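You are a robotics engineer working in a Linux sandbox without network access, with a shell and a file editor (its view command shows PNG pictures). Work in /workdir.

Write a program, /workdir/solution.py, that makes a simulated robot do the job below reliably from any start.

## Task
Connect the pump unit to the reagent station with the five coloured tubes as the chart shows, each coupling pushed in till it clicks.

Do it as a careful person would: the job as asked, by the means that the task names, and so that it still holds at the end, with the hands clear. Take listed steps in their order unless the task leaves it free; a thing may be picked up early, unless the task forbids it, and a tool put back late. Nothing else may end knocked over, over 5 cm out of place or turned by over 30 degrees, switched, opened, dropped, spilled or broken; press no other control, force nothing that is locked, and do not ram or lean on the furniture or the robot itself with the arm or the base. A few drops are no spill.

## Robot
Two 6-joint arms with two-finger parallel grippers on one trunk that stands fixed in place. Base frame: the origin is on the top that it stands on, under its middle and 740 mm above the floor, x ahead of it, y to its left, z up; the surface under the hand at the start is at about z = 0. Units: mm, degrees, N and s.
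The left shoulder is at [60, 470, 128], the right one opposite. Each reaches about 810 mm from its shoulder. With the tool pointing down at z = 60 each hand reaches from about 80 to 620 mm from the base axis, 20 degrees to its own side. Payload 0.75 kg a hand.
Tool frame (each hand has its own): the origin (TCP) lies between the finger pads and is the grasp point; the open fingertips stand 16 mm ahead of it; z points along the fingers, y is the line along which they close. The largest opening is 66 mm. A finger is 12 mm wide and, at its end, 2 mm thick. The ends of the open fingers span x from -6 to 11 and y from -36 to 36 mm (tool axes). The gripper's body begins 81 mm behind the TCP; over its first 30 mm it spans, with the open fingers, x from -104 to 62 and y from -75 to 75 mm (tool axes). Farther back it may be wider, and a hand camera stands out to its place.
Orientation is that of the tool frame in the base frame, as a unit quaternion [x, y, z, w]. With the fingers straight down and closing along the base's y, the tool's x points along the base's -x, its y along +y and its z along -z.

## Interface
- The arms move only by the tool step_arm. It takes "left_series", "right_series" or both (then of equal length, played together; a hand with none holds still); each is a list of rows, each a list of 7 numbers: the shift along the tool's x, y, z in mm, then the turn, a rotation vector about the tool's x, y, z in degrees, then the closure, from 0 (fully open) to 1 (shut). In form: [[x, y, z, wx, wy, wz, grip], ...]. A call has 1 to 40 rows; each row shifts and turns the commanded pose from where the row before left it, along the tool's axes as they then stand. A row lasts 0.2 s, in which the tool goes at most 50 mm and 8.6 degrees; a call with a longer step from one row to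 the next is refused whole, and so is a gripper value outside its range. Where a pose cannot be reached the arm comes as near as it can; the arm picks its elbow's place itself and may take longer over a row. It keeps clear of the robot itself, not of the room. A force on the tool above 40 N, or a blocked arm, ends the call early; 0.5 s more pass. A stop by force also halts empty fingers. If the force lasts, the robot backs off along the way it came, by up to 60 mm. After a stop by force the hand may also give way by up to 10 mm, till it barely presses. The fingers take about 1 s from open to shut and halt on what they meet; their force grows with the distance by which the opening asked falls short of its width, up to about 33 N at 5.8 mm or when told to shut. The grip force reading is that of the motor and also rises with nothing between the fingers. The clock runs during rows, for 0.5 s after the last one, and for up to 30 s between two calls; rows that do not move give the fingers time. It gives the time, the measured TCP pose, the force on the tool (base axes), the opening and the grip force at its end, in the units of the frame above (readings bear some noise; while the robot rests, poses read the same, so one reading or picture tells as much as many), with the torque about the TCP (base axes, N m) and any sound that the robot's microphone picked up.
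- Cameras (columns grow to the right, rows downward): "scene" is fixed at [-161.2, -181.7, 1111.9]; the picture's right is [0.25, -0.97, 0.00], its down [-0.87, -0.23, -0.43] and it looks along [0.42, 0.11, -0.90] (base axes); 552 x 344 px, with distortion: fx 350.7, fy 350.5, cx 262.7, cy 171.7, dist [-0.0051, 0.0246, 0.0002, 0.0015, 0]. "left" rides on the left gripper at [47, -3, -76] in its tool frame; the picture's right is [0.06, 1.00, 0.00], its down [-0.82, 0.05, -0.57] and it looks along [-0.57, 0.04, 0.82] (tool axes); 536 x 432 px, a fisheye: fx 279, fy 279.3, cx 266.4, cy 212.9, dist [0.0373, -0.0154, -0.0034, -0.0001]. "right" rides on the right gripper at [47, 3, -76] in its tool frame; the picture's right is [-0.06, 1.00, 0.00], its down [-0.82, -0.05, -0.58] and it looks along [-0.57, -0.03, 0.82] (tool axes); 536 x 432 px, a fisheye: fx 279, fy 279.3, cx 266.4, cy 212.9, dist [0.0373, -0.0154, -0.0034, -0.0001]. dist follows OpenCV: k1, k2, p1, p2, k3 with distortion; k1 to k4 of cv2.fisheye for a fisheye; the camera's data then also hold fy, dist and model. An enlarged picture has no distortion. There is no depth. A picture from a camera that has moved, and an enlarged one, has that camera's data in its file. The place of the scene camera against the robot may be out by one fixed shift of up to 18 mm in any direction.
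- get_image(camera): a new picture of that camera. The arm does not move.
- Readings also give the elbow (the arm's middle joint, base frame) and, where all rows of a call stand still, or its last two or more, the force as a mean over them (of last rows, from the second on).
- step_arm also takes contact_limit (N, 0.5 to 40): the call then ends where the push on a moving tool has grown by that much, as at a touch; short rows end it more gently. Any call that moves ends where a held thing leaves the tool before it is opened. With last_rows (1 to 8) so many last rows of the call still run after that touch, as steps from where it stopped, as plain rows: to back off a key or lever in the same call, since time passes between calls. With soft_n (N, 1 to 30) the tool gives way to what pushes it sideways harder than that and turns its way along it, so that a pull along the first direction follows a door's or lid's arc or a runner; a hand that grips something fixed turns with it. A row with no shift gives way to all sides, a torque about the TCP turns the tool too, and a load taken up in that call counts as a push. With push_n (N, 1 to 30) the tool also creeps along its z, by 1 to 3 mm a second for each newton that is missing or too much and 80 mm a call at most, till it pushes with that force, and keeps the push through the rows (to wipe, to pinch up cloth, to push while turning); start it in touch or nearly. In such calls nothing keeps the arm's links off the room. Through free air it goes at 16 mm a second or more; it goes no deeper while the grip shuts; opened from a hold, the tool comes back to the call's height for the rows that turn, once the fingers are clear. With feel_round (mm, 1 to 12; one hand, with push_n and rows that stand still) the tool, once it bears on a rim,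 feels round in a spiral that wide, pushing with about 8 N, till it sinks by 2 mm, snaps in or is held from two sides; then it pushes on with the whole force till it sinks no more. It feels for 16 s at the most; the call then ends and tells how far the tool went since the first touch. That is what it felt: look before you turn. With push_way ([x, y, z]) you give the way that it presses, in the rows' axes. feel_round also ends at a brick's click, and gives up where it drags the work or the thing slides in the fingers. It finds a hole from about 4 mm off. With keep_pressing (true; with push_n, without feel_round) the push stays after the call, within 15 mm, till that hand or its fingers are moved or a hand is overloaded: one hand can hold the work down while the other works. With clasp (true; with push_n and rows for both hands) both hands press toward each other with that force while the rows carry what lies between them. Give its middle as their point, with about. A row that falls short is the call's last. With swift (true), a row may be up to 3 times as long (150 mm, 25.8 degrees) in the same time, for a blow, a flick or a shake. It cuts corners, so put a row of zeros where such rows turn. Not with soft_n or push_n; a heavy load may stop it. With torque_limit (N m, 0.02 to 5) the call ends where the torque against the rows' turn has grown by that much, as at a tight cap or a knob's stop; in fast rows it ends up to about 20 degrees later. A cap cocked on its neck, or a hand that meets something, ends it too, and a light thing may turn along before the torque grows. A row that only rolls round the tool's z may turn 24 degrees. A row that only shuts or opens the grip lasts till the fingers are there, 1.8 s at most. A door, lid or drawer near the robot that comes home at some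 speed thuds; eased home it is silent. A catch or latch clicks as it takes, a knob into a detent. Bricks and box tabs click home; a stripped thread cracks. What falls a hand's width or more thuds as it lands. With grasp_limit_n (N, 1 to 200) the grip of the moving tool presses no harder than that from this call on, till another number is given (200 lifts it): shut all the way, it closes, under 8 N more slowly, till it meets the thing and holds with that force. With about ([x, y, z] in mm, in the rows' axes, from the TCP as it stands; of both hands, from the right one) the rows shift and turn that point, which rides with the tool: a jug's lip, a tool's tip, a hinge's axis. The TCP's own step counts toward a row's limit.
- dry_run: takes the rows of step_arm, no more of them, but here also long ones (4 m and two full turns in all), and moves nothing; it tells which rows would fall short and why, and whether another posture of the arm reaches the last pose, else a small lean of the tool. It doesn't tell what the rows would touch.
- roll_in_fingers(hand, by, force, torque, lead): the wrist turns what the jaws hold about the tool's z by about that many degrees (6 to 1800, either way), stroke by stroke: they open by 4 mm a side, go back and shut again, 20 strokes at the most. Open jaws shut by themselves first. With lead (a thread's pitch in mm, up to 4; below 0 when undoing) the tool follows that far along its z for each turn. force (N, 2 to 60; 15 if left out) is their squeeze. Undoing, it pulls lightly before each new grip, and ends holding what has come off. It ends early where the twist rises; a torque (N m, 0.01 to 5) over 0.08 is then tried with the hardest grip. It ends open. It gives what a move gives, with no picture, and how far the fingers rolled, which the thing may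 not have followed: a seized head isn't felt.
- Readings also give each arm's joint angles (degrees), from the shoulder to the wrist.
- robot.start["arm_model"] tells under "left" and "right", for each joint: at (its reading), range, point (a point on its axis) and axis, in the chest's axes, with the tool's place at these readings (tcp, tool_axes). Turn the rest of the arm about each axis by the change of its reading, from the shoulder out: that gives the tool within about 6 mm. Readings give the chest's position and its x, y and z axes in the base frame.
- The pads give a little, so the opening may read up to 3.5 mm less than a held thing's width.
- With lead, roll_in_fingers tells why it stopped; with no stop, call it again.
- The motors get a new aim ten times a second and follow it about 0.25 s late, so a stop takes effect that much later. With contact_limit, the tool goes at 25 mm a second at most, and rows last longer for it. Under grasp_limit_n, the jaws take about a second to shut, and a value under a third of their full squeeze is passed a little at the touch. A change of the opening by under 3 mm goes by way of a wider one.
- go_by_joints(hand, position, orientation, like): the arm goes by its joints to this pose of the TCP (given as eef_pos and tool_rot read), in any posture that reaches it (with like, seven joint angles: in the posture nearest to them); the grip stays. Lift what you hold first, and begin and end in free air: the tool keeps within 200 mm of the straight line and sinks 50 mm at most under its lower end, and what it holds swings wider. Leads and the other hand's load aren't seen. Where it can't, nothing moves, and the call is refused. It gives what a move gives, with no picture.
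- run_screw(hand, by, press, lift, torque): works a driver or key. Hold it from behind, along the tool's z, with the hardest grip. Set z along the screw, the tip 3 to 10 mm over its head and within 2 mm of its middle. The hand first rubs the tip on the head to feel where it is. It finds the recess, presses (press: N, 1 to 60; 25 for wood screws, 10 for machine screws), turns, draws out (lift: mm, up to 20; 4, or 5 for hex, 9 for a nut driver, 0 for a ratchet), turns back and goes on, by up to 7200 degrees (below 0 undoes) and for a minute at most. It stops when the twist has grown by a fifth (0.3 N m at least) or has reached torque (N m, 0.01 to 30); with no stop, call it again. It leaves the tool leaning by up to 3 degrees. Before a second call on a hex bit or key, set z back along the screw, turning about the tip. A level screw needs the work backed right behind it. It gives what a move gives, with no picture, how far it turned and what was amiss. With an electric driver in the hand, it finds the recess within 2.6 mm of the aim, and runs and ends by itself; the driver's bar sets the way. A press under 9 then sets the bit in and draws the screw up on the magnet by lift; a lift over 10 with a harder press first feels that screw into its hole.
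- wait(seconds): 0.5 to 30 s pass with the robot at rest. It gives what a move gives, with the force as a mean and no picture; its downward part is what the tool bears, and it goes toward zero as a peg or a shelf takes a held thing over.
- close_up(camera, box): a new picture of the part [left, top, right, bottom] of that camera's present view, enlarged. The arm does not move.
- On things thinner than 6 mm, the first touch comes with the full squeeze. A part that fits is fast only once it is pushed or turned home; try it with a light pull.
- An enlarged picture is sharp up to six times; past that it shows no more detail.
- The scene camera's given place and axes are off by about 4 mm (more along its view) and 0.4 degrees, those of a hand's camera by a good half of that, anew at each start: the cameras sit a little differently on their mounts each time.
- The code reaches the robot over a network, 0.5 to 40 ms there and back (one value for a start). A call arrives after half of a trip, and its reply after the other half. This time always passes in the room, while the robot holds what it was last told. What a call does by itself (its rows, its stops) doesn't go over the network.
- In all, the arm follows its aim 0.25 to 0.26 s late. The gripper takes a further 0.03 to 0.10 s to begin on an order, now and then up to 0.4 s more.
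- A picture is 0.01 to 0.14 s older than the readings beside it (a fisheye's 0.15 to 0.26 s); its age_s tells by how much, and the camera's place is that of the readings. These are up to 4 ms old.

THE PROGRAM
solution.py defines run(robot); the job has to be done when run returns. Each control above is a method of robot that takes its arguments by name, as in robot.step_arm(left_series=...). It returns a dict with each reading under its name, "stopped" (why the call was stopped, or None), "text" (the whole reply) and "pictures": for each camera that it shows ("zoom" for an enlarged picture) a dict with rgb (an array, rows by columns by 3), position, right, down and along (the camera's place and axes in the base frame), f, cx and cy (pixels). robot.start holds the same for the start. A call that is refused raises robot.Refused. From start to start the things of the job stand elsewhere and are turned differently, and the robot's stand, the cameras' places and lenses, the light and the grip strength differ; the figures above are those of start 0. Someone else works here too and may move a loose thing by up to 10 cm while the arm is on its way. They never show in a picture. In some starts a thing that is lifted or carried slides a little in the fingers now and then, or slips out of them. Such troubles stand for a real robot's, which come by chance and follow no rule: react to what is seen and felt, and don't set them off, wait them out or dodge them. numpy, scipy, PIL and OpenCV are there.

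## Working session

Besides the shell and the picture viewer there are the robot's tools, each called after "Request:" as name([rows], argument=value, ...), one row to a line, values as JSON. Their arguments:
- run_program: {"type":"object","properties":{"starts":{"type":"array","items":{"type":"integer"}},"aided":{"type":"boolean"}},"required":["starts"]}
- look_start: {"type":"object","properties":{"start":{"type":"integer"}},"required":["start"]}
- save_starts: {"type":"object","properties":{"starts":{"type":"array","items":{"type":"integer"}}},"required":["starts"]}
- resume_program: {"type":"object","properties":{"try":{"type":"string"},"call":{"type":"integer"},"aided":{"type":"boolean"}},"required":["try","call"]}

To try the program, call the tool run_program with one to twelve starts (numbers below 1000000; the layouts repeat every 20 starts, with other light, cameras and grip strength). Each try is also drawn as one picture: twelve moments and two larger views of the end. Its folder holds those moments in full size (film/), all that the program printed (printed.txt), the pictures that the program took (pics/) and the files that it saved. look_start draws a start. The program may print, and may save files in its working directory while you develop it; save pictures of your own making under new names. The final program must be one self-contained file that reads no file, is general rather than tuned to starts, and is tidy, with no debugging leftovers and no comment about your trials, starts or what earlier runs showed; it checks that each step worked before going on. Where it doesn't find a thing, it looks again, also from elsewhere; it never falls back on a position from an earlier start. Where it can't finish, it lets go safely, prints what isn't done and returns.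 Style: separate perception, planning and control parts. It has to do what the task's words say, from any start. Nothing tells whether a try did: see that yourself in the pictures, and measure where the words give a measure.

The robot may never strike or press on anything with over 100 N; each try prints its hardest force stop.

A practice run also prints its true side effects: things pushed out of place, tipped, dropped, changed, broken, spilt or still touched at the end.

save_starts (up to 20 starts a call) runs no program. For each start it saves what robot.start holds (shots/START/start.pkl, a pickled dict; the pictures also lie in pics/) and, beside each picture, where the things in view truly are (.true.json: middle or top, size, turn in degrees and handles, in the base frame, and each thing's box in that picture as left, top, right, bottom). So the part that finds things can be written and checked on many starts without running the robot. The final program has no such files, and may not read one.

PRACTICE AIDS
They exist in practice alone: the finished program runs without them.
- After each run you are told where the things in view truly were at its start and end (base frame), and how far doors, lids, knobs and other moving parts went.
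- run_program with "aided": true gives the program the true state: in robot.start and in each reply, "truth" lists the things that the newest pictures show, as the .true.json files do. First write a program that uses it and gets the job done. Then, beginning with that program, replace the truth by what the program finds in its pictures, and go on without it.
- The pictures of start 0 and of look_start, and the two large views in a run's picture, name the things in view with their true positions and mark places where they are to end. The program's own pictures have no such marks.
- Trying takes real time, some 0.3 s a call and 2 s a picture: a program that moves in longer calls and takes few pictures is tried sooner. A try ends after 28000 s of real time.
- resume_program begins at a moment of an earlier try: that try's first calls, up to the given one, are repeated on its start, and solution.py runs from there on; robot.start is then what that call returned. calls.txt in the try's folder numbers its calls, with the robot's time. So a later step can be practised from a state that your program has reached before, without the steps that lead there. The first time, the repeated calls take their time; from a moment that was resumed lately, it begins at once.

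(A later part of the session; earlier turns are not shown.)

```bash
cd /workdir; ls -R runs/003_start8; cat runs/003_start8/calls.txt; cat runs/003_start8/pics/*zoom.json; cat > dev/mont.py <<'EOF'
import sys,cv2,numpy as np,os
def mont(files,out,cols=3,w=None):
    ims=[cv2.imread(f) if isinstance(f,str) else f for f in files]
    if w: ims=[cv2.resize(i,(w,int(i.shape[0]*w/i.shape[1])),interpolation=cv2.INTER_AREA if i.shape[1]>w else cv2.INTER_CUBIC) for i in ims]
    H=max(i.shape[0] for i in ims);W=max(i.shape[1] for i in ims)
    R=(len(ims)+cols-1)//cols
    M=np.zeros((R*H,cols*W,3),np.uint8)
    for k,i in enumerate(ims):
        i=i.copy()
        if isinstance(files[k],str): cv2.putText(i,os.path.basename(files[k])[:-4],(4,14),0,0.5,(255,0,255),1)
        M[k//cols*H:k//cols*H+i.shape[0],k%cols*W:k%cols*W+i.shape[1]]=i
    cv2.imwrite(out,M)
if __name__=='__main__':
    mont(sys.argv[4:],sys.argv[1],int(sys.argv[2]),int(sys.argv[3]) or None)
EOF
python3 dev/mont.py v/m.png 3 0 $(ls runs/003_start8/pics/*.png | grep -v 000_)
```

```text
runs/003_start8:
calls.txt
film
film.png
log.pkl
pics
printed.txt
solution.py

runs/003_start8/film:
00_0s.png
01_0s.png
02_6s.png
03_6s.png
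04_6s.png
05_6s.png
06_6s.png
07_11s.png
08_11s.png
09_11s.png
10_11s.png
11_11s.png

runs/003_start8/pics:
000_left.json
000_left.png
000_right.json
000_right.png
000_scene.json
000_scene.png
007_scene.json
007_scene.png
008_zoom.json
008_zoom.png
009_zoom.json
009_zoom.png
010_zoom.json
010_zoom.png
012_left.json
012_left.png
013_zoom.json
013_zoom.png
015_right.json
015_right.png
016_zoom.json
016_zoom.png
017_scene.json
017_scene.png
1 2.1 s step_arm
2 2.9 s step_arm
3 3.6 s step_arm
4 4.3 s step_arm
5 6.4 s step_arm
6 6.4 s get_image
7 6.5 s close_up
8 6.5 s close_up
9 6.5 s close_up
10 8.8 s step_arm
11 8.8 s get_image
12 8.8 s close_up
13 10.8 s step_arm
14 10.8 s get_image
15 10.8 s close_up
16 10.8 s get_image
17 10.8 s dry_run
{"position": [-81.8, -1.6, 636.8], "right": [-0.0204, -0.9998, 0.0], "down": [-0.8534, 0.0174, -0.5209], "along": [0.5208, -0.0106, -0.8536], "f": 979.4, "cx": 457.8, "cy": 317.1, "age_s": 0.041}{"position": [-81.8, -1.6, 636.8], "right": [-0.0204, -0.9998, 0.0], "down": [-0.8534, 0.0174, -0.5209], "along": [0.5208, -0.0106, -0.8536], "f": 895.2, "cx": 17.8, "cy": 352.0, "age_s": 0.027}{"position": [-81.8, -1.6, 636.8], "right": [-0.0204, -0.9998, 0.0], "down": [-0.8534, 0.0174, -0.5209], "along": [0.5208, -0.0106, -0.8536], "f": 2608.2, "cx": 943.7, "cy": 257.8, "age_s": 0.014}{"position": [167.9, 132.3, 156.0], "right": [-0.0472, 0.9984, -0.0316], "down": [0.3415, 0.0458, 0.9388], "along": [0.9387, 0.0334, -0.3431], "f": 360.4, "cx": 264.5, "cy": 263.7, "age_s": 0.233}{"position": [169.0, -199.4, 158.2], "right": [0.0561, 0.9973, 0.0477], "down": [0.3416, -0.0641, 0.9377], "along": [0.9381, -0.0364, -0.3442], "f": 360.4, "cx": 264.5, "cy": 263.7, "age_s": 0.231}
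```

View /workdir/v/m.png

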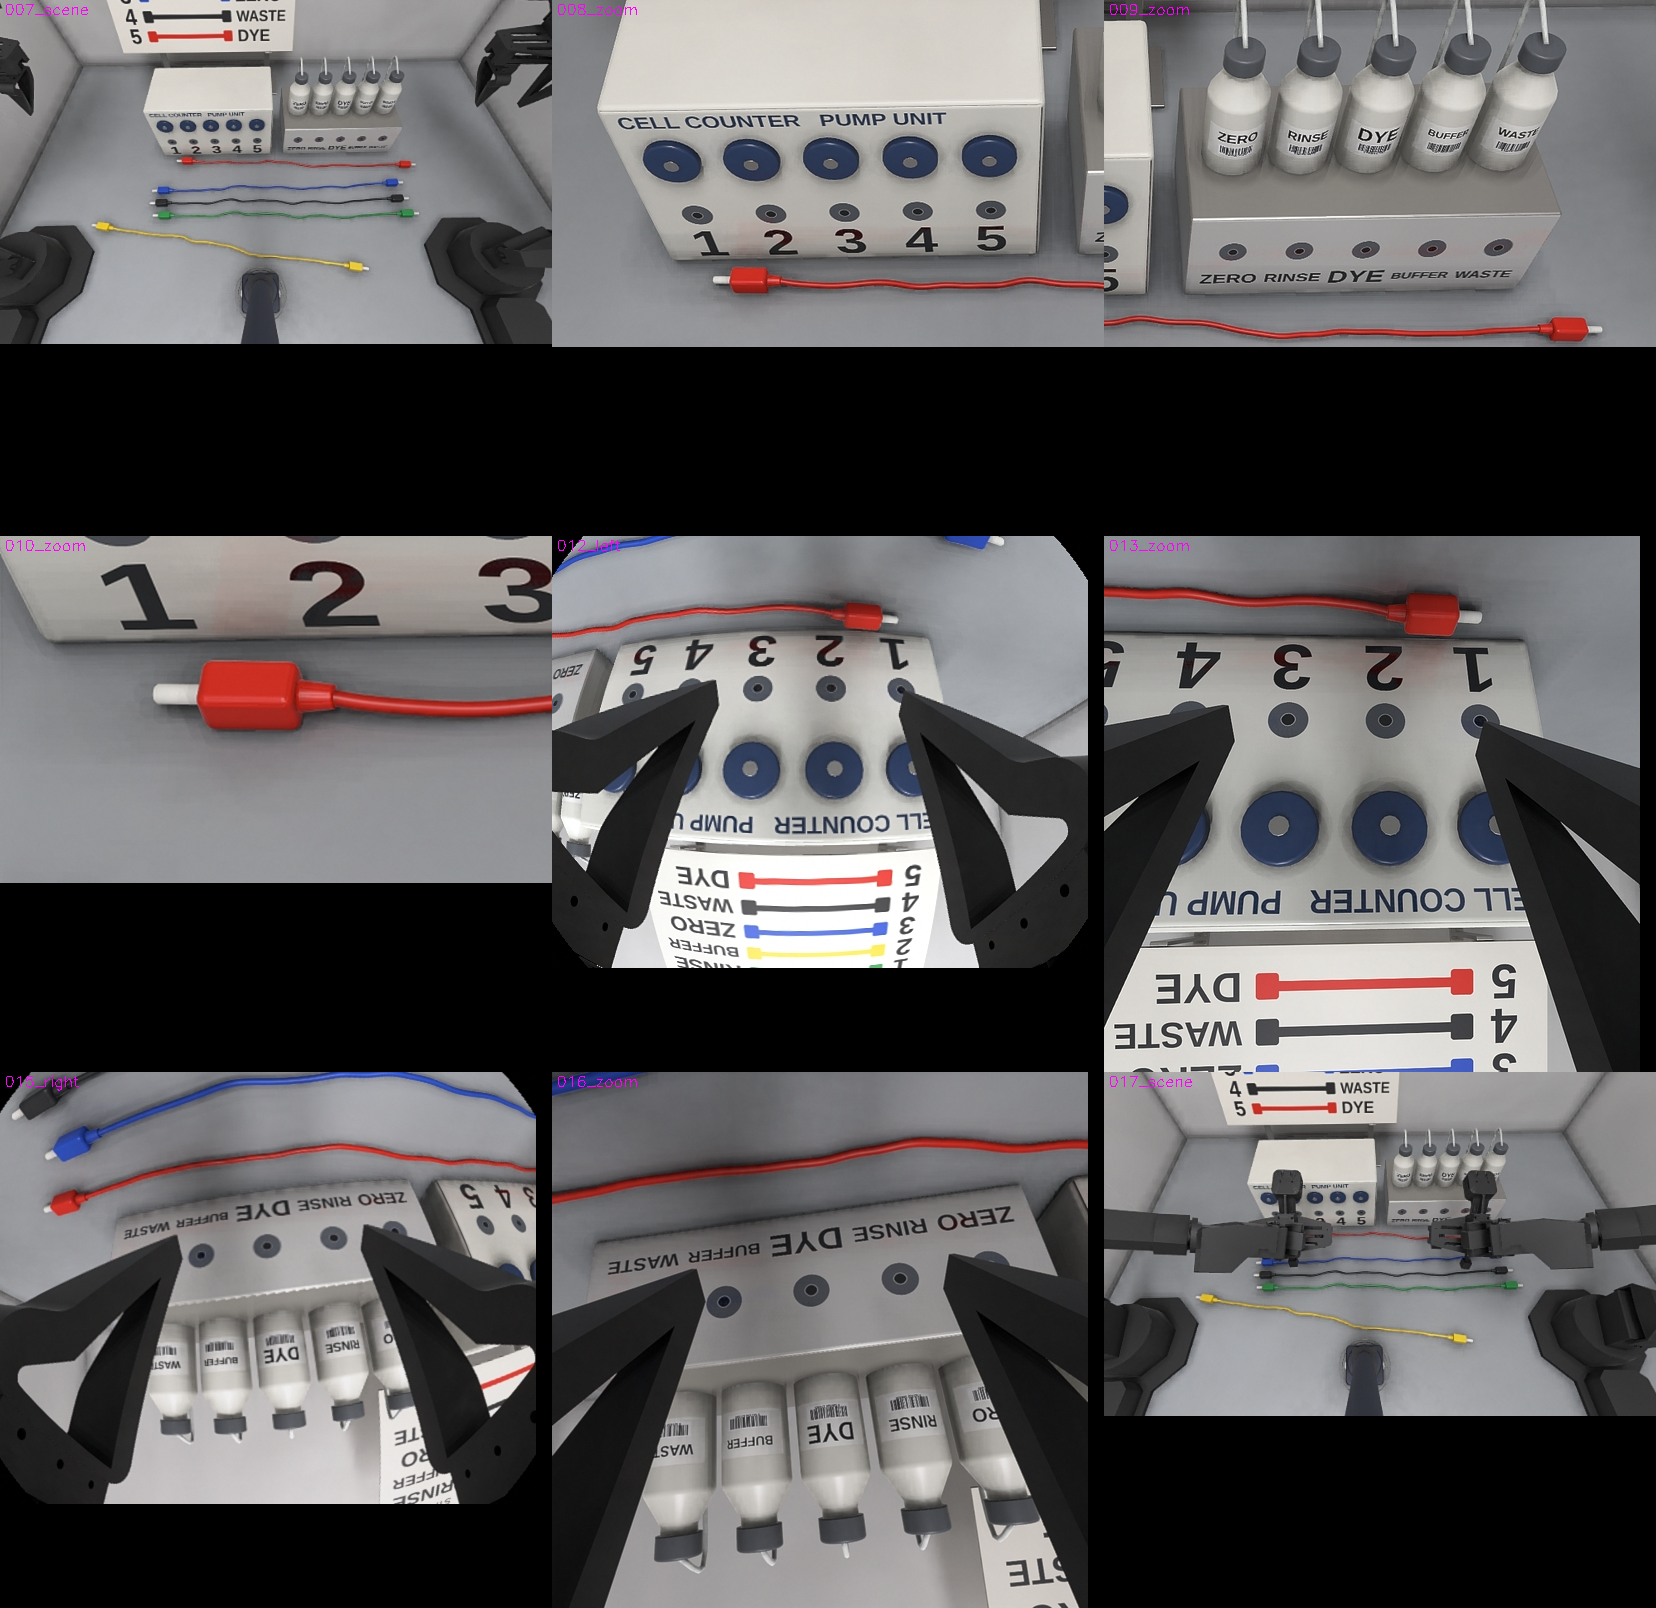

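```bash
cd /workdir; cat > dev/geo.py <<'EOF'
import numpy as np, json, cv2
def load(f):
    c=json.load(open(f.replace('.png','.json'))); c={k:(np.array(v) if isinstance(v,list) else v) for k,v in c.items()}
    c['rgb']=cv2.imread(f)[:,:,::-1].copy(); return c
def ray(c,u,v):
    d=c['right']*(u-c['cx'])/c['f']+c['down']*(v-c['cy'])/c.get('fy',c['f'])+c['along']; return d/np.linalg.norm(d)
def onz(c,u,v,z):
    d=ray(c,u,v); return c['position']+d*(z-c['position'][2])/d[2]
def onplane(c,u,v,p,n):
    d=ray(c,u,v); return c['position']+d*((p-c['position'])@n)/(d@n)
def proj(c,P):
    d=np.array(P)-c['position']; z=d@c['along']; return np.array([c['cx']+c['f']*(d@c['right'])/z,c['cy']+c['f']*(d@c['down'])/z])
EOF
python3 -c "
import sys; sys.path.insert(0,'dev')
from geo import *
np.set_printoptions(precision=1,suppress=True)
c=load('runs/003_start8/pics/010_zoom.png')
for u,v in [(153,157),(198,157),(301,160),(335,161)]: print(onz(c,u,v,8))
c=load('runs/003_start8/pics/008_zoom.png')
a=onz(c,678-552,260,0);b=onz(c,1038-552,251,0);print(a,b,np.linalg.norm(a-b))
n=np.cross(a-b,[0,0,1]);n/=np.linalg.norm(n)
for u,v in [(697,214),(771,213),(844,212),(918,211),(990,209),(670,165),(989,160),(598,112),(1043,105),(682,214),(712,214),(643,160),(701,160)]: print(onplane(c,u-552,v,a,n))
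c=load('runs/003_start8/pics/009_zoom.png')
a=onz(c,1186-1104,293,0);b=onz(c,1517-1104,286,0);print(a,b,np.linalg.norm(a-b))
n=np.cross(a-b,[0,0,1]);n/=np.linalg.norm(n)
for u,v in [(1232,252),(1299,251),(1365,250),(1432,248),(1498,247),(1192,219),(1561,213)]: print(onplane(c,u-1104,v,a,n))
"

```

```text
[340.7 218.6   8. ]
[340.4 205.6   8. ]
[338.7 175.7   8. ]
[338.2 165.8   8. ]
[364.9 251.4   0. ] [367.8 -33.2  -0. ] 284.595580626476
[365.2 220.7  58.3]
[365.8 166.3  57.3]
[366.3 112.5  56.4]
[366.9  57.6  55.4]
[367.4   4.   55.7]
[365.2 224.2 113.8]
[367.4   3.8 111.2]
[364.9 254.6 167.2]
[367.8 -32.4 164.4]
[365.1 231.6  58.7]
[365.3 209.7  57.8]
[365.  240.9 119.7]
[365.4 201.6 118.3]
[365.6 -66.5   0. ] [ 367.1 -355.7    0. ] 289.21125938084924
[ 365.8 -100.5   56.6]
[ 366.1 -155.4   56.1]
[ 366.4 -209.5   55.7]
[ 366.7 -264.3   56.5]
[ 366.9 -318.8   56. ]
[365.6 -65.   99.2]
[ 367.1 -353.2   97.6]
```

```bash
cd /workdir; cat > dev/base.py <<'EOF'
import numpy as np, pickle, time
from scipy.spatial.transform import Rotation as Rot
np.set_printoptions(precision=1,suppress=True,linewidth=200)
def pose(r,h): return np.array(r[h+'_eef_pos']), Rot.from_quat(r[h+'_tool_rot']).as_matrix()
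def toolR(yaw,pitch):
    R0=np.diag([-1.,1,-1])
    return Rot.from_euler('z',yaw,degrees=True).as_matrix()@Rot.from_euler('y',-pitch,degrees=True).as_matrix()@R0
def rows(p0,R0,p1,R1,g,sp=40,sa=8):
    rv=Rot.from_matrix(R0.T@R1).as_rotvec()
    n=int(max(1,np.ceil(np.linalg.norm(p1-p0)/sp),np.ceil(np.degrees(np.linalg.norm(rv))/sa)))
    out=[];R=R0
    for i in range(n):
        out.append(list(R.T@(p1-p0)/n)+list(np.degrees(rv)/n)+[g])
        R=R@Rot.from_rotvec(rv/n).as_matrix()
    return out
class X:
    def __init__(s,robot):
        s.robot=robot; s.r=robot.start; s.log=[]
        s.cmd={h:pose(s.r,h) for h in ('left','right')}; s.g={'left':0,'right':0}
    def go(s,h,p,R=None,g=None,sp=40,hold=0,quiet=False,**kw):
        p=np.array(p,float)
        if R is None: R=s.cmd[h][1]
        if g is not None: s.g[h]=g
        t=time.time()
        r=s.robot.step_arm(**{h+'_series':rows(*s.cmd[h],p,R,s.g[h],sp)+[[0]*6+[s.g[h]]]*hold},**kw)
        s.cmd[h]=(p,R); s.r=r
        q,Q=pose(r,h)
        s.log.append(('go',h,p,R,r))
        if not quiet: print('go',h,p,'->',q,np.degrees(Rot.from_matrix(Q@R.T).as_rotvec()),'w',r[h+'_width'],'F',r[h+'_wrist_force'],'J',r[h+'_joint angles'],r['stopped'],r['t'],'%.1f'%(time.time()-t))
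        return r
    def cu(s,c,b):
        r=s.robot.close_up(camera=c,box=b); s.log.append(('pic',c,r)); return r
    def im(s,c):
        r=s.robot.get_image(camera=c); s.log.append(('pic',c,r)); return r
    def save(s): pickle.dump(s.log,open('log.pkl','wb'))
EOF
cat dev/base.py > solution.py; cat >> solution.py <<'EOF'
def run(robot):
    x=X(robot)
    x.go('left',[200,200,200],toolR(0,30))
    x.go('right',[200,-200,200],toolR(0,30))
    x.go('left',[260,112,75],toolR(0,30),hold=2)
    x.cu('left',[150,60,390,300])
    for ax in (1,2,0):
        for d in [2,4,6,8,10,8,6,4,2,0,-2,-4,-6,-8,-10,-5,0]:
            p=np.array([260,112,75.]); p[ax]+=d
            x.go('left',p,hold=1)
            x.cu('left',[150,60,390,300])
    x.go('left',[200,112,150],toolR(0,30),g=0.75,hold=3)
    x.go('right',[160,-150,170],toolR(90,55))
    x.im('right'); x.cu('right',[130,100,400,370])
    x.im('left')
    x.go('left',[200,112,150],toolR(90,30),g=0.75,hold=3)
    x.im('right'); x.cu('right',[130,100,400,370])
    x.save()
EOF
```

```text
(no output)
```

Request:
run_program(starts=[8])

```text
start 8: the program ran to its end; ended at 61 s after 114 calls; force stops 0; side effects: none; picture: runs/004_start8/film.png
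truly, at the start (base frame, mm): blue tube middle [254.0, -49.0, 3.0]; blue coupling middle [249.0, 239.0, 8.0], turned -89.0 degrees; blue coupling middle [259.0, -337.0, 8.0], turned -97.0 degrees; green tube middle [179.0, -62.0, 3.0]; green coupling middle [182.0, 226.0, 8.0], turned -62.0 degrees; green coupling middle [175.0, -350.0, 8.0], turned -70.0 degrees; red tube middle [325.0, -97.0, 3.0]; red coupling middle [337.0, 190.0, 8.0], turned -48.0 degrees; red coupling middle [313.0, -385.0, 8.0], turned -49.0 degrees; yellow tube middle [106.0, 78.0, 3.0]; yellow coupling middle [158.0, 362.0, 8.0], turned -74.0 degrees; yellow coupling middle [55.0, -205.0, 8.0], turned -117.0 degrees; black tube middle [215.0, -50.0, 3.0]; black coupling middle [215.0, 238.0, 8.0], turned -66.0 degrees; black coupling middle [215.0, -338.0, 8.0], turned -72.0 degrees
truly, at the end (base frame, mm): blue tube middle [254.0, -49.0, 3.0]; blue coupling middle [249.0, 239.0, 8.0], turned -89.0 degrees; green tube middle [179.0, -62.0, 3.0]; green coupling middle [182.0, 226.0, 8.0], turned -62.0 degrees; green coupling middle [175.0, -350.0, 8.0], turned -70.0 degrees; red tube middle [325.0, -97.0, 3.0]; red coupling middle [337.0, 190.0, 8.0], turned -48.0 degrees; yellow tube middle [106.0, 78.0, 3.0]; yellow coupling middle [158.0, 362.0, 8.0], turned -74.0 degrees; yellow coupling middle [55.0, -205.0, 8.0], turned -117.0 degrees; black tube middle [215.0, -50.0, 3.0]; black coupling middle [215.0, 238.0, 8.0], turned -66.0 degrees; black coupling middle [215.0, -338.0, 8.0], turned -72.0 degrees
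.9] J [73.7, 12.1, 0.0, 111.1, -36.5, 54.2, 94.8] None 40.9 0.9
go left [270. 112.  75.] -> [267.1 115.4  71.5] [ 0.4 -0.   0.1] w 66.2 F [-1.9, 2.0, -0.4] J [73.3, 12.1, 0.0, 111.1, -36.5, 54.0, 94.4] None 41.8 0.9
go left [268. 112.  75.] -> [267.1 115.2  71.7] [ 0.6 -0.   0.1] w 66.2 F [-0.1, 2.2, -1.8] J [73.3, 12.1, 0.0, 111.0, -36.5, 54.1, 94.4] None 42.8 0.6
go left [266. 112.  75.] -> [267.1 115.3  71.9] [ 0.6 -0.   0.1] w 66.2 F [0.8, 1.1, -2.0] J [73.3, 12.1, 0.0, 111.0, -36.4, 54.2, 94.4] None 43.7 0.6
go left [264. 112.  75.] -> [265.8 115.   72.2] [ 0.6 -0.1  0. ] w 66.2 F [0.9, 0.2, -1.1] J [73.5, 12.1, 0.0, 111.0, -36.4, 54.3, 94.4] None 44.6 0.7
go left [262. 112.  75.] -> [263.6 114.4  72.5] [ 0.8 -0.  -0. ] w 66.2 F [1.3, 0.0, -1.3] J [73.8, 12.1, 0.0, 110.9, -36.4, 54.6, 94.5] None 45.6 0.7
go left [260. 112.  75.] -> [262.2 113.7  72.4] [ 0.6 -0.   0. ] w 66.2 F [1.0, -2.1, 0.1] J [74.1, 12.1, 0.0, 110.9, -36.4, 54.6, 94.8] None 46.5 0.7
go left [258. 112.  75.] -> [259.6 112.2  72.5] [ 0.5 -0.   0. ] w 66.2 F [0.3, -3.7, -0.4] J [74.5, 12.1, 0.0, 110.9, -36.3, 54.6, 95.3] None 47.5 0.7
go left [256. 112.  75.] -> [258.1 111.5  72.5] [ 0.3 -0.   0.1] w 66.2 F [1.1, -5.1, -1.4] J [74.7, 12.1, 0.0, 110.9, -36.3, 54.7, 95.6] None 48.4 0.7
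go left [254. 112.  75.] -> [256.3 112.3  71.6] [ 0.5 -0.   0. ] w 66.2 F [1.9, -3.9, -1.9] J [75.0, 12.1, 0.0, 111.1, -36.3, 54.8, 95.8] None 49.4 0.6
go left [252. 112.  75.] -> [254.4 112.2  72.1] [ 0.5 -0.   0. ] w 66.2 F [1.9, -4.4, -1.2] J [75.3, 12.0, 0.0, 111.1, -36.3, 55.1, 95.9] None 50.3 0.8
go left [250. 112.  75.] -> [252.5 111.7  72.1] [ 0.5 -0.   0. ] w 66.2 F [1.9, -5.8, -1.1] J [75.6, 12.0, 0.0, 111.2, -36.3, 55.1, 96.3] None 51.2 0.7
go left [255. 112.  75.] -> [253.2 112.3  72.4] [ 0.4 -0.   0.1] w 66.2 F [-0.2, -4.2, -1.8] J [75.5, 11.9, 0.0, 111.3, -36.3, 55.1, 96.2] None 52.2 0.7
go left [260. 112.  75.] -> [257.3 113.6  72.3] [ 0.5 -0.   0.3] w 66.2 F [-0.3, 1.5, -1.3] J [74.8, 11.9, 0.0, 111.3, -36.4, 54.8, 95.7] None 53.1 1.0
go left [200. 112. 150.] -> [198.7 115.5 142.5] [ 1.2 -0.3  0.2] w 16.4 F [0.2, -0.2, -2.7] J [83.9, 4.1, 0.0, 107.0, -32.3, 70.0, 95.4] None 54.9 1.1
go right [ 160. -150.  170.] -> [ 159.1 -149.4  173.6] [ 0.3 -0.6  0.1] w 65.8 F [-0.9, -0.3, 1.7] J [57.9, -27.0, 0.0, 143.8, 65.9, 28.3, -83.3] None 57.8 1.8
go left [200. 112. 150.] -> [199.6 113.7 151.9] [-0.  -0.  -0.5] w 16.4 F [-1.6, 5.7, -0.6] J [73.1, 25.1, 0.0, 74.5, -9.1, 109.0, 161.9] None 61.4 2.3
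```

```bash
cd /workdir; cut -c1-62 runs/004_start8/printed.txt | head -38; python3 dev/mont.py v/m.png 3 0 runs/004_start8/pics/004_zoom.png $(ls runs/004_start8/pics/*.png | tail -5)
```

```text
go left [200. 200. 200.] -> [201.4 199.4 199.5] [0.1 0.1 0.3] 
go right [ 200. -200.  200.] -> [ 201.7 -199.2  201.9] [-0.1  
go left [260. 112.  75.] -> [258.4 113.1  76.2] [ 0.3 -0.  -0.
go left [260. 114.  75.] -> [258.8 112.5  76.4] [ 0.1 -0.1 -0.
go left [260. 116.  75.] -> [260.  113.2  75.9] [-0.  -0.1 -0.
go left [260. 118.  75.] -> [259.6 115.2  73.8] [ 0.3 -0.  -0.
go left [260. 120.  75.] -> [258.7 117.8  71.4] [ 0.7  0.1 -0.
go left [260. 122.  75.] -> [258.6 120.1  72.8] [ 0.6  0.1 -0.
go left [260. 120.  75.] -> [258.6 120.2  72.8] [ 0.6  0.1 -0.
go left [260. 118.  75.] -> [258.7 120.2  72.9] [ 0.4 -0.  -0.
go left [260. 116.  75.] -> [259.1 119.2  73.6] [ 0.3 -0.  -0.
go left [260. 114.  75.] -> [259.9 117.7  75.9] [ 0.1 -0.1 -0.
go left [260. 112.  75.] -> [260.8 114.8  76.7] [-0.  -0.3  0.
go left [260. 110.  75.] -> [261.3 112.9  76.5] [-0.1 -0.3  0.
go left [260. 108.  75.] -> [261.8 111.2  76. ] [ 0.1 -0.2  0.
go left [260. 106.  75.] -> [261.8 109.8  75.9] [ 0.1 -0.2  0.
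go left [260. 104.  75.] -> [262.  107.9  76.5] [-0.1 -0.3  0.
go left [260. 102.  75.] -> [261.3 106.1  76.3] [ 0.  -0.1  0.
go left [260. 107.  75.] -> [261.  106.4  75. ] [-0.1 -0.   0.
go left [260. 112.  75.] -> [259.5 110.   71.8] [0.5 0.1 0. ] 
go left [260. 112.  77.] -> [259.4 110.4  72.5] [ 0.5 -0.   0.
go left [260. 112.  79.] -> [259.8 110.8  73.5] [ 0.6 -0.   0.
go left [260. 112.  81.] -> [259.5 111.6  75.8] [ 0.5 -0.   0.
go left [260. 112.  83.] -> [259.3 112.5  77.9] [ 0.5 -0.   0.
go left [260. 112.  85.] -> [259.2 113.8  79.1] [ 0.8 -0.   0.
go left [260. 112.  83.] -> [259.2 113.4  79.2] [ 0.7 -0.   0.
go left [260. 112.  81.] -> [259.1 112.1  79.2] [ 0.5 -0.   0.
go left [260. 112.  79.] -> [259.4 111.4  79.2] [ 0.3 -0.  -0.
go left [260. 112.  77.] -> [259.7 110.2  79.1] [-0.2 -0.1 -0.
go left [260. 112.  75.] -> [259.4 110.8  78. ] [-0.3 -0.3 -0.
go left [260. 112.  73.] -> [259.6 110.5  77.5] [-0.4 -0.3 -0.
go left [260. 112.  71.] -> [259.9 110.   76.4] [-0.6 -0.3 -0.
go left [260. 112.  69.] -> [259.7 110.9  74.4] [-0.4 -0.3 -0.
go left [260. 112.  67.] -> [260.  110.1  71.4] [-0.6 -0.3 -0.
go left [260. 112.  65.] -> [259.8 110.3  69.7] [-0.6 -0.3 -0.
go left [260. 112.  70.] -> [259.8 112.4  69.6] [-0.1 -0.3  0.
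go left [260. 112.  75.] -> [259.  115.1  69.3] [ 0.7 -0.   0.
go left [262. 112.  75.] -> [259.1 115.   69.6] [ 0.8 -0.   0.[ WARN:0@0.008] global loadsave.cpp:275 findDecoder imread_('runs/004_start8/pics/004_zoom.png'): can't open/read file: check file path/integrity
Traceback (most recent call last):
  File "/workdir/dev/mont.py", line 14, in <module>
    mont(sys.argv[4:],sys.argv[1],int(sys.argv[2]),int(sys.argv[3]) or None)
    ~~~~^^^^^^^^^^^^^^^^^^^^^^^^^^^^^^^^^^^^^^^^^^^^^^^^^^^^^^^^^^^^^^^^^^^^
  File "/workdir/dev/mont.py", line 5, in mont
    H=max(i.shape[0] for i in ims);W=max(i.shape[1] for i in ims)
  File "/workdir/dev/mont.py", line 5, in <genexpr>
    H=max(i.shape[0] for i in ims);W=max(i.shape[1] for i in ims)
          ^^^^^^^
AttributeError: 'NoneType' object has no attribute 'shape'
```

View /workdir/v/m.png

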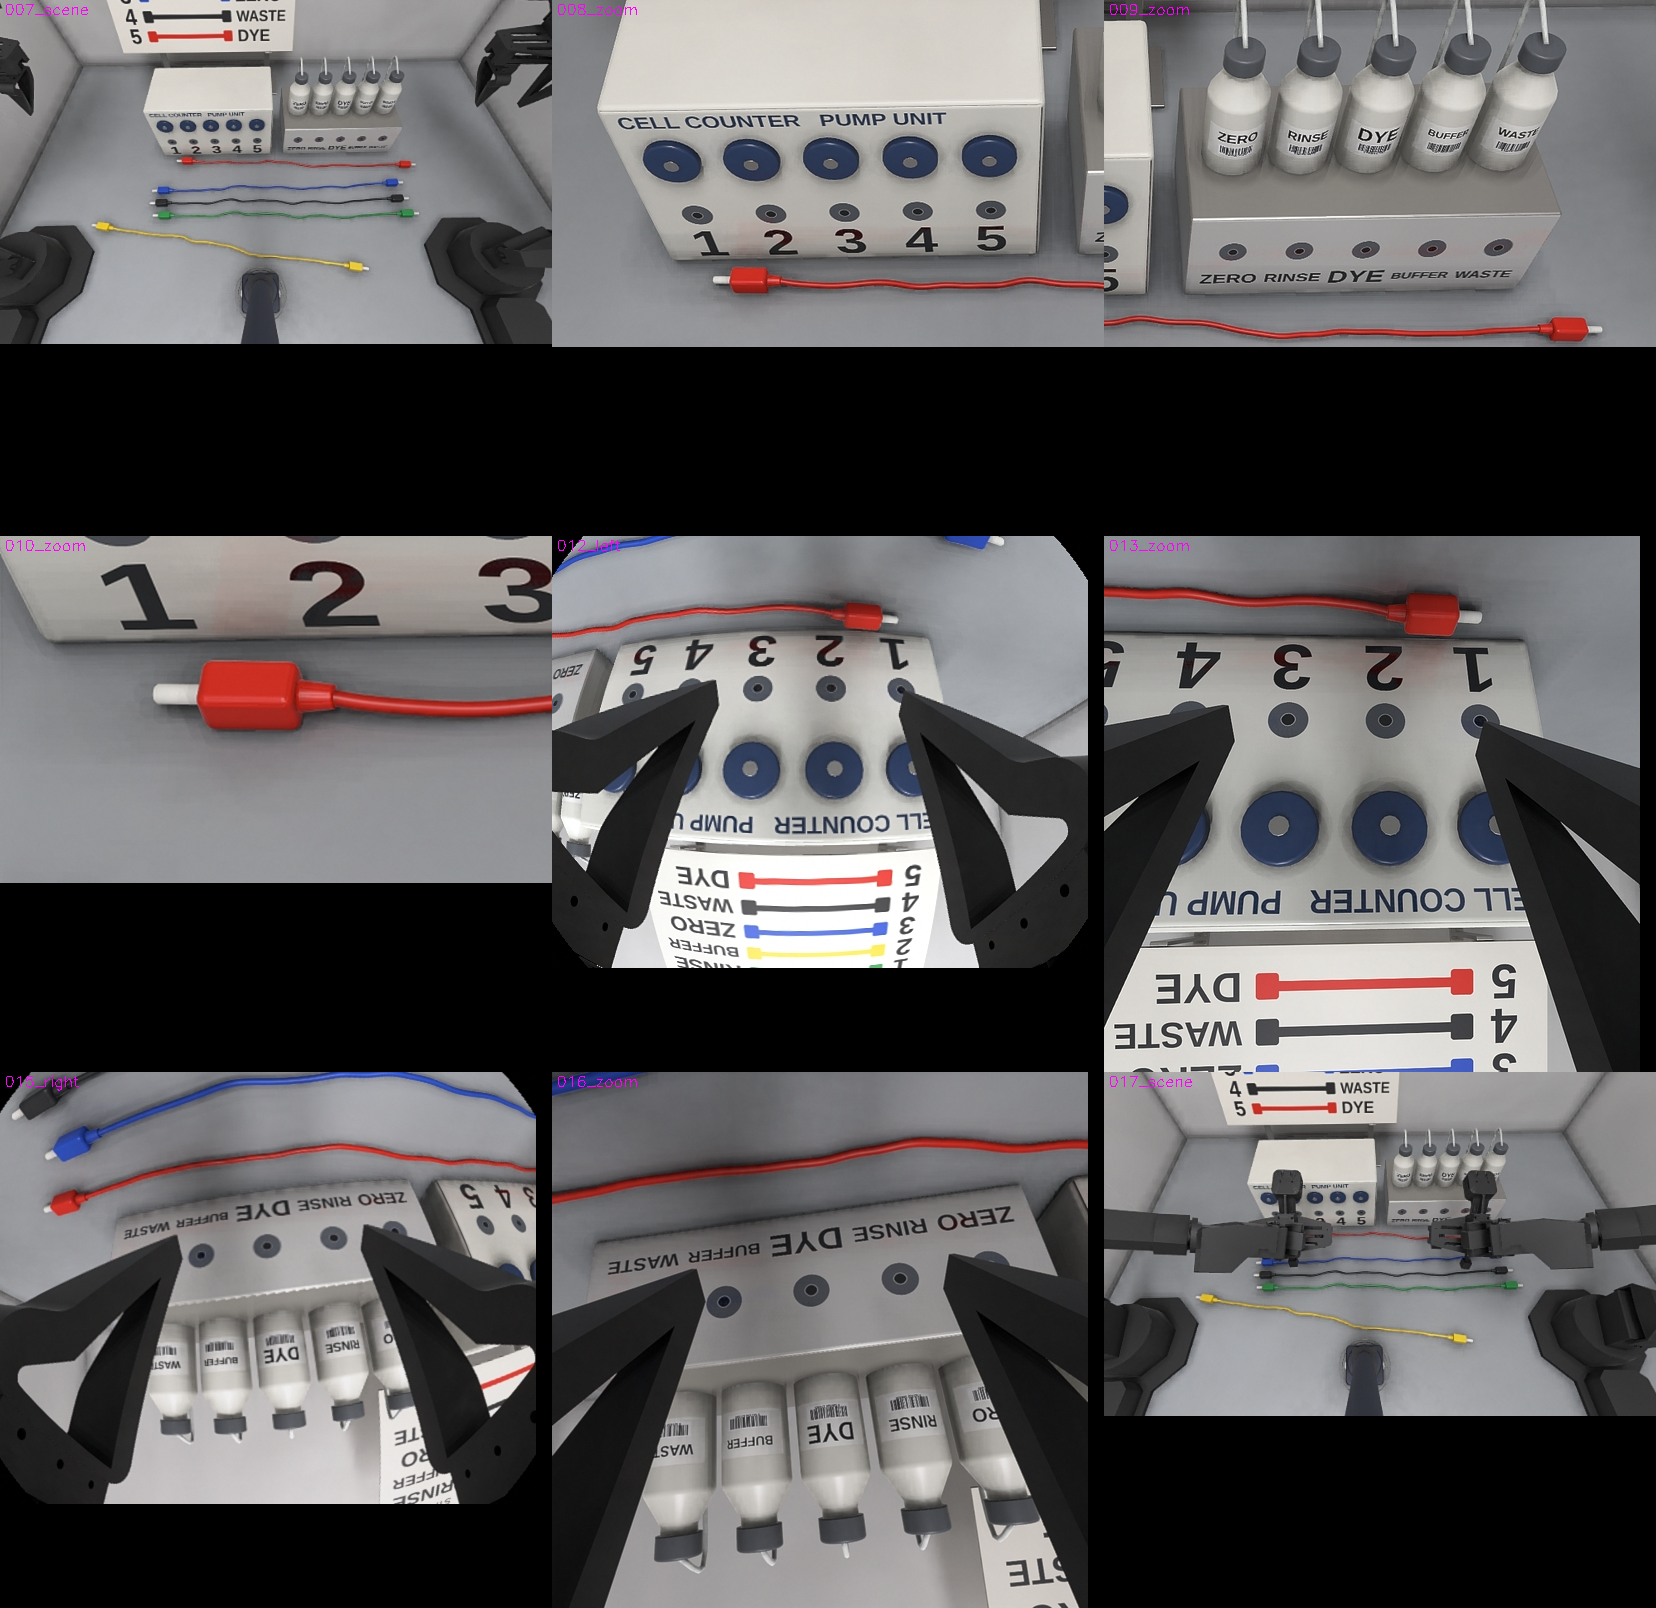

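```bash
cd /workdir; rm v/m.png; python3 dev/mont.py v/m.png 3 0 runs/004_start8/pics/005_zoom.png $(ls runs/004_start8/pics/*.png | tail -5)
```

```text
(no output)
```

View /workdir/v/m.png

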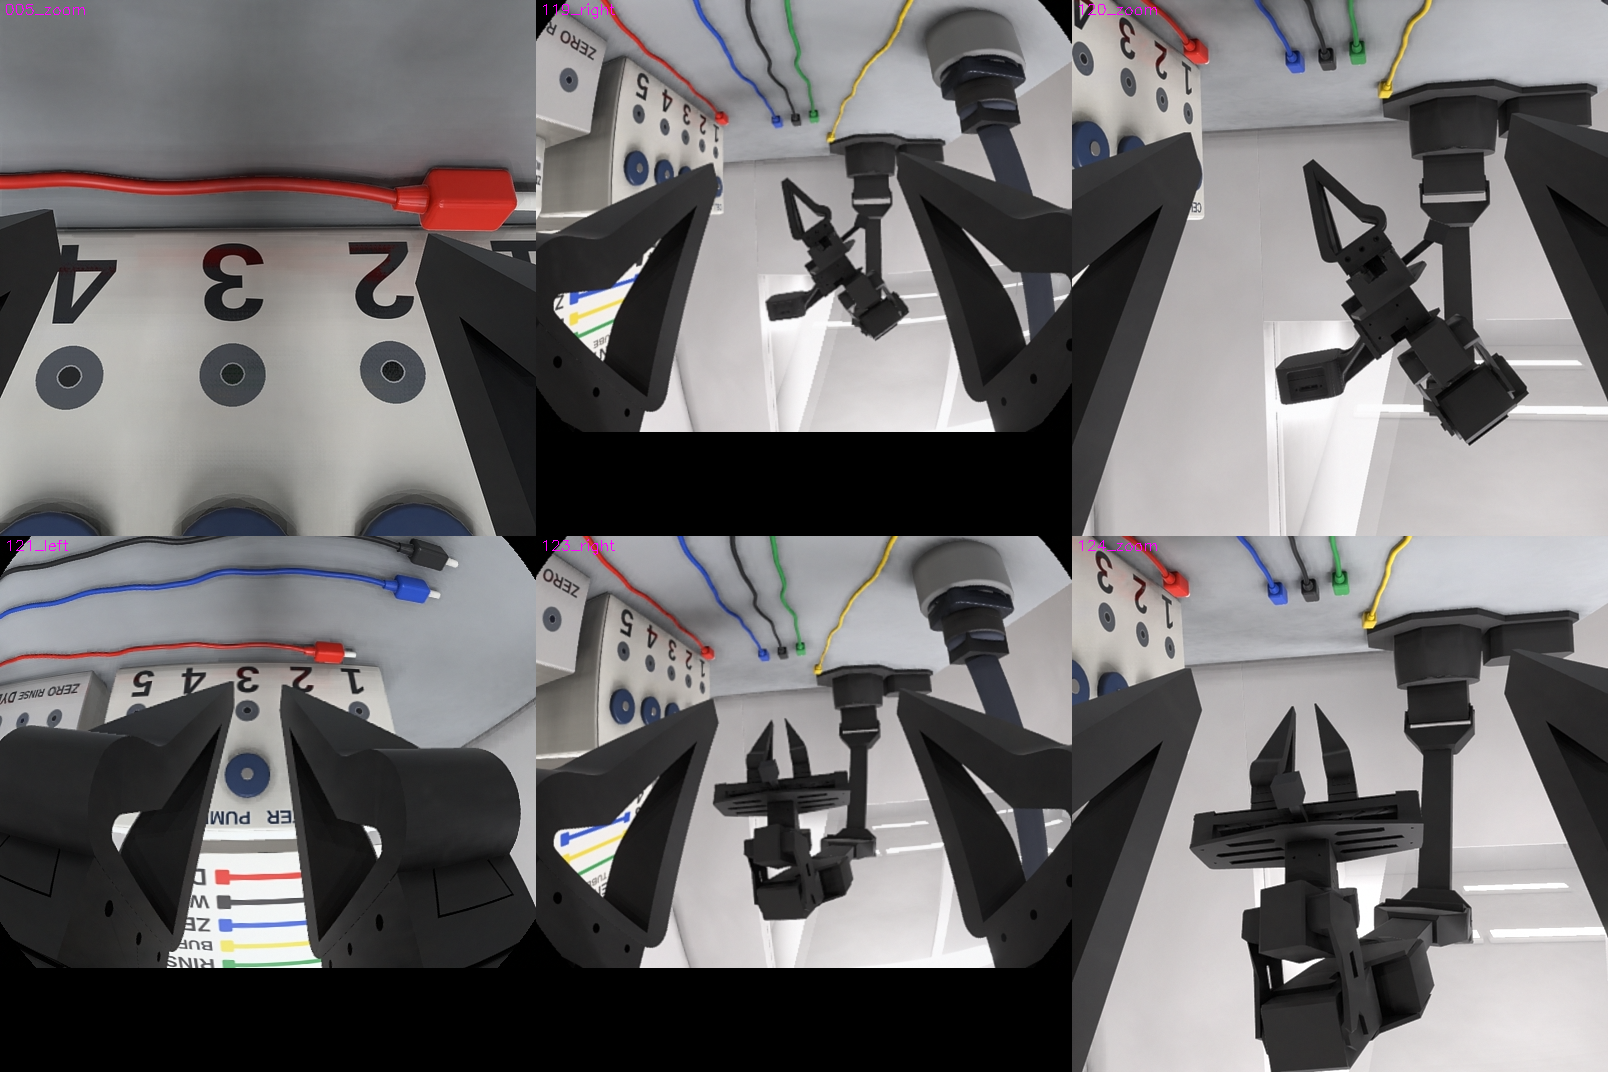

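```bash
cd /workdir; cat > dev/kin0.py <<'EOF'
import numpy as np
from scipy.spatial.transform import Rotation as Rot
class Kin:
    def __init__(s,m,chest=np.array([0,0,128.])):
        s.idx=[0,1,3,4,5,6]
        s.at=np.array(m['at'])[s.idx]; s.pt=np.array(m['point'])[s.idx]+chest; s.ax=np.array(m['axis'])[s.idx]; s.ax/=np.linalg.norm(s.ax,axis=1)[:,None]
        s.p=np.array(m['tcp'])+chest; s.R=Rot.from_matrix(np.array(m['tool_axes']).T).as_matrix()
    def fk(s,q):
        R=np.eye(3);t=np.zeros(3);A=[];P=[]
        for i in range(6):
            A.append(R@s.ax[i]);P.append(R@s.pt[i]+t)
            Q=Rot.from_rotvec(s.ax[i]*np.radians(q[i]-s.at[i])).as_matrix()
            t=t+R@(s.pt[i]-Q@s.pt[i]);R=R@Q
        p=R@s.p+t
        J=np.array([np.r_[np.cross(a,p-o),a] for a,o in zip(A,P)]).T
        return p,R@s.R,J
    def ik(s,p,R,q):
        q=np.array(q,float)
        for i in range(30):
            a,B,J=s.fk(q); e=np.r_[p-a,Rot.from_matrix(R@B.T).as_rotvec()]
            q+=np.degrees(np.linalg.solve(J,e))
            if abs(e).max()<1e-6:break
        return q
EOF
cat > dev/an1.py <<'EOF'
import sys; sys.path.insert(0,'dev')
from base import *; from kin0 import *; from geo import *
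import cv2
np.set_printoptions(precision=2)
L=pickle.load(open('runs/004_start8/log.pkl','rb'))
S=pickle.load(open('shots/8/start.pkl','rb'))
K=Kin(S['arm_model']['left'])
def rings(c):
    g=c['rgb'].astype(float).mean(2); m=(g<110).astype(np.uint8)
    cs,_=cv2.findContours(m,cv2.RETR_EXTERNAL,cv2.CHAIN_APPROX_NONE); out=[]
    m=cv2.morphologyEx(m,cv2.MORPH_CLOSE,np.ones((5,5)))
    cs,_=cv2.findContours(m,cv2.RETR_LIST,cv2.CHAIN_APPROX_NONE)
    for k in cs:
        if len(k)>100:
            e=cv2.fitEllipse(k)
            if 55<e[1][0]<e[1][1]<85 and abs(cv2.contourArea(k)/(np.pi/4*e[1][0]*e[1][1])-1)<.015: out.append(e)
    return sorted(out)
for e in L[2:108]:
    if e[0]=='go':
        r=e[4]; q=np.array(r['left_joint angles'])[K.idx]; p,R=pose(r,'left')
        qm=K.ik(p,R,q); qc=K.ik(e[2],e[3],q); s=f'{e[2]} qm-q {abs(qm-q).max():.2f} qc-qm {qc-qm}'
    else:
        c=e[2]['pictures']['zoom']; es=rings(c)
        P=[onplane(c,*k[0],np.array([366,0,0.]),np.array([1.,0,0])) for k in es]
        P=[a[1:] for a in P if abs(a[1]-112)<27]
        print(s,P)
EOF
python3 dev/an1.py
```

```text
[260. 112.  75.] qm-q 0.07 qc-qm [-0.22  0.29 -0.16 -0.06 -0.35  0.3 ] [array([107.36,  43.94])]
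[260. 114.  75.] qm-q 0.12 qc-qm [-0.29  0.01  0.26  0.04 -0.28  0.19] [array([107.55,  44.05])]
[260. 116.  75.] qm-q 0.15 qc-qm [-0.15 -0.24  0.5   0.06 -0.1   0.27] [array([107.51,  43.65])]
[260. 118.  75.] qm-q 0.05 qc-qm [-0.21 -0.61  0.61 -0.01 -0.24  0.22] [array([107.23,  44.55])]
[260. 120.  75.] qm-q 0.07 qc-qm [-0.31 -0.89  0.51 -0.02 -0.27  0.15] [array([107.15,  45.16])]
[260. 122.  75.] qm-q 0.14 qc-qm [-0.3  -0.63  0.45 -0.09 -0.32  0.27] [array([106.79,  45.15])]
[260. 120.  75.] qm-q 0.13 qc-qm [-0.21 -0.31 -0.02 -0.02 -0.16  0.23] [array([106.71,  45.17])]
[260. 118.  75.] qm-q 0.14 qc-qm [-0.15  0.04 -0.55  0.2   0.09 -0.07] [array([106.66,  45.08])]
[260. 116.  75.] qm-q 0.13 qc-qm [-0.03  0.3  -0.76  0.2   0.19 -0.09] [array([106.68,  45.1 ])]
[260. 114.  75.] qm-q 0.04 qc-qm [ 0.07  0.62 -0.75  0.21  0.05  0.02] [array([106.73,  44.33])]
[260. 112.  75.] qm-q 0.16 qc-qm [ 0.11  0.54 -0.52  0.32 -0.02 -0.19] [array([106.77,  44.39])]
[260. 110.  75.] qm-q 0.19 qc-qm [ 0.18  0.5  -0.5   0.33  0.01 -0.26] [array([107.34,  44.04])]
[260. 108.  75.] qm-q 0.12 qc-qm [ 0.28  0.34 -0.34  0.17 -0.18 -0.13] [array([107.28,  44.05])]
[260. 106.  75.] qm-q 0.11 qc-qm [ 0.31  0.43 -0.49  0.2  -0.12 -0.16] [array([107.38,  43.73])]
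[260. 104.  75.] qm-q 0.14 qc-qm [ 0.32  0.61 -0.67  0.36  0.1  -0.29] [array([107.44,  43.49])]
[260. 102.  75.] qm-q 0.06 qc-qm [ 0.27  0.6  -0.65  0.17 -0.03 -0.19] [array([107.78,  43.61])]
[260. 107.  75.] qm-q 0.12 qc-qm [ 0.11 -0.17  0.24 -0.01 -0.07 -0.09] [array([108.51,  43.33])]
[260. 112.  75.] qm-q 0.05 qc-qm [-0.17 -0.83  0.54 -0.05 -0.25 -0.03] [array([107.94,  44.48])]
[260. 112.  77.] qm-q 0.08 qc-qm [-0.22 -0.9   0.31  0.21 -0.04 -0.37] [array([107.88,  44.74])]
[260. 112.  79.] qm-q 0.12 qc-qm [-0.17 -1.03  0.27  0.27 -0.02 -0.52] [array([107.59,  44.38])]
[260. 112.  81.] qm-q 0.13 qc-qm [-0.18 -0.88  0.11  0.27 -0.05 -0.64] [array([107.44,  44.12])]
[260. 112.  83.] qm-q 0.07 qc-qm [-0.17 -0.72 -0.11  0.29 -0.   -0.67] [array([107.03,  43.78])]
[260. 112.  85.] qm-q 0.08 qc-qm [-0.16 -0.69 -0.33  0.35 -0.03 -0.62] [array([106.83,  43.72])]
[260. 112.  83.] qm-q 0.07 qc-qm [-0.16 -0.49 -0.15  0.21 -0.23 -0.39] [array([106.9 ,  43.55])]
[260. 112.  81.] qm-q 0.09 qc-qm [-0.2  -0.35  0.1   0.07 -0.31 -0.1 ] [array([106.94,  43.62])]
[260. 112.  79.] qm-q 0.10 qc-qm [-0.15 -0.14  0.24 -0.04 -0.32  0.23] [array([107.24,  43.46])]
[260. 112.  77.] qm-q 0.03 qc-qm [-0.14  0.09  0.29  0.02 -0.11  0.22] [array([107.2 ,  43.42])]
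[260. 112.  75.] qm-q 0.19 qc-qm [-0.2   0.34  0.07  0.19 -0.07  0.05] [array([107.29,  43.63])]
[260. 112.  73.] qm-q 0.11 qc-qm [-0.18  0.47  0.22  0.08 -0.23  0.02] [array([107.28,  43.69])]
[260. 112.  71.] qm-q 0.07 qc-qm [-0.14  0.54  0.33  0.02 -0.24  0.14] [array([107.53,  43.77])]
[260. 112.  69.] qm-q 0.10 qc-qm [-0.15  0.63  0.19  0.02 -0.32  0.14] [array([107.61,  44.33])]
[260. 112.  67.] qm-q 0.13 qc-qm [-0.1   0.53  0.11  0.13  0.1   0.08] [array([108.06,  44.72])]
[260. 112.  65.] qm-q 0.10 qc-qm [-0.12  0.6   0.07  0.12  0.06  0.08] [array([108.17,  44.94])]
[260. 112.  70.] qm-q 0.10 qc-qm [-0.12  0.06 -0.28  0.43  0.17 -0.61] [array([108.12,  44.88])]
[260. 112.  75.] qm-q 0.12 qc-qm [-0.14 -0.51 -0.56  0.37 -0.01 -0.76] [array([107.86,  45.07])]
[262. 112.  75.] qm-q 0.06 qc-qm [-0.42 -0.38 -0.68  0.36 -0.1  -0.77] [array([107.73,  45.41])]
[264. 112.  75.] qm-q 0.07 qc-qm [-0.41 -0.31 -0.49  0.27 -0.2  -0.6 ] [array([107.15,  45.34])]
[266. 112.  75.] qm-q 0.09 qc-qm [-0.35 -0.17 -0.67  0.32  0.06 -0.78] [array([107.64,  45.38])]
[268. 112.  75.] qm-q 0.07 qc-qm [-0.49 -0.03 -0.74  0.28 -0.07 -0.84] [array([107.38,  45.41])]
[270. 112.  75.] qm-q 0.10 qc-qm [-0.35  0.06 -0.89  0.32  0.05 -0.77] [array([107.26,  45.55])]
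[268. 112.  75.] qm-q 0.05 qc-qm [-0.08 -0.11 -0.6   0.27 -0.02 -0.42] [array([107.17,  45.28])]
[266. 112.  75.] qm-q 0.10 qc-qm [ 0.21 -0.16 -0.47  0.25  0.07 -0.12] [array([107.15,  45.27])]
[264. 112.  75.] qm-q 0.17 qc-qm [ 0.26 -0.2  -0.4   0.38  0.08 -0.02] [array([106.93,  45.21])]
[262. 112.  75.] qm-q 0.07 qc-qm [ 0.22 -0.34 -0.07  0.14 -0.27  0.34] [array([107.2 ,  44.92])]
[260. 112.  75.] qm-q 0.08 qc-qm [ 0.31 -0.38 -0.03  0.16 -0.03  0.24] [array([107.06,  44.52])]
[258. 112.  75.] qm-q 0.11 qc-qm [ 0.18 -0.52  0.19  0.12 -0.06  0.15] [array([107.76,  44.8 ])]
[256. 112.  75.] qm-q 0.06 qc-qm [ 0.24 -0.6   0.31  0.12  0.02  0.09] [array([107.55,  44.69])]
[254. 112.  75.] qm-q 0.09 qc-qm [ 0.29 -0.62  0.14  0.19  0.12  0.13] [array([107.97,  44.51])]
[252. 112.  75.] qm-q 0.17 qc-qm [ 0.3  -0.59  0.2   0.15  0.05  0.22] [array([107.81,  44.14])]
[250. 112.  75.] qm-q 0.09 qc-qm [ 0.3  -0.67  0.32  0.13  0.02  0.24] [array([108.43,  43.92])]
[255. 112.  75.] qm-q 0.07 qc-qm [-0.33 -0.39 -0.03  0.12 -0.27 -0.43] [array([108.03,  44.18])]
[260. 112.  75.] qm-q 0.09 qc-qm [-0.43 -0.23 -0.28  0.14 -0.38 -0.66] [array([107.56,  44.72])]
```

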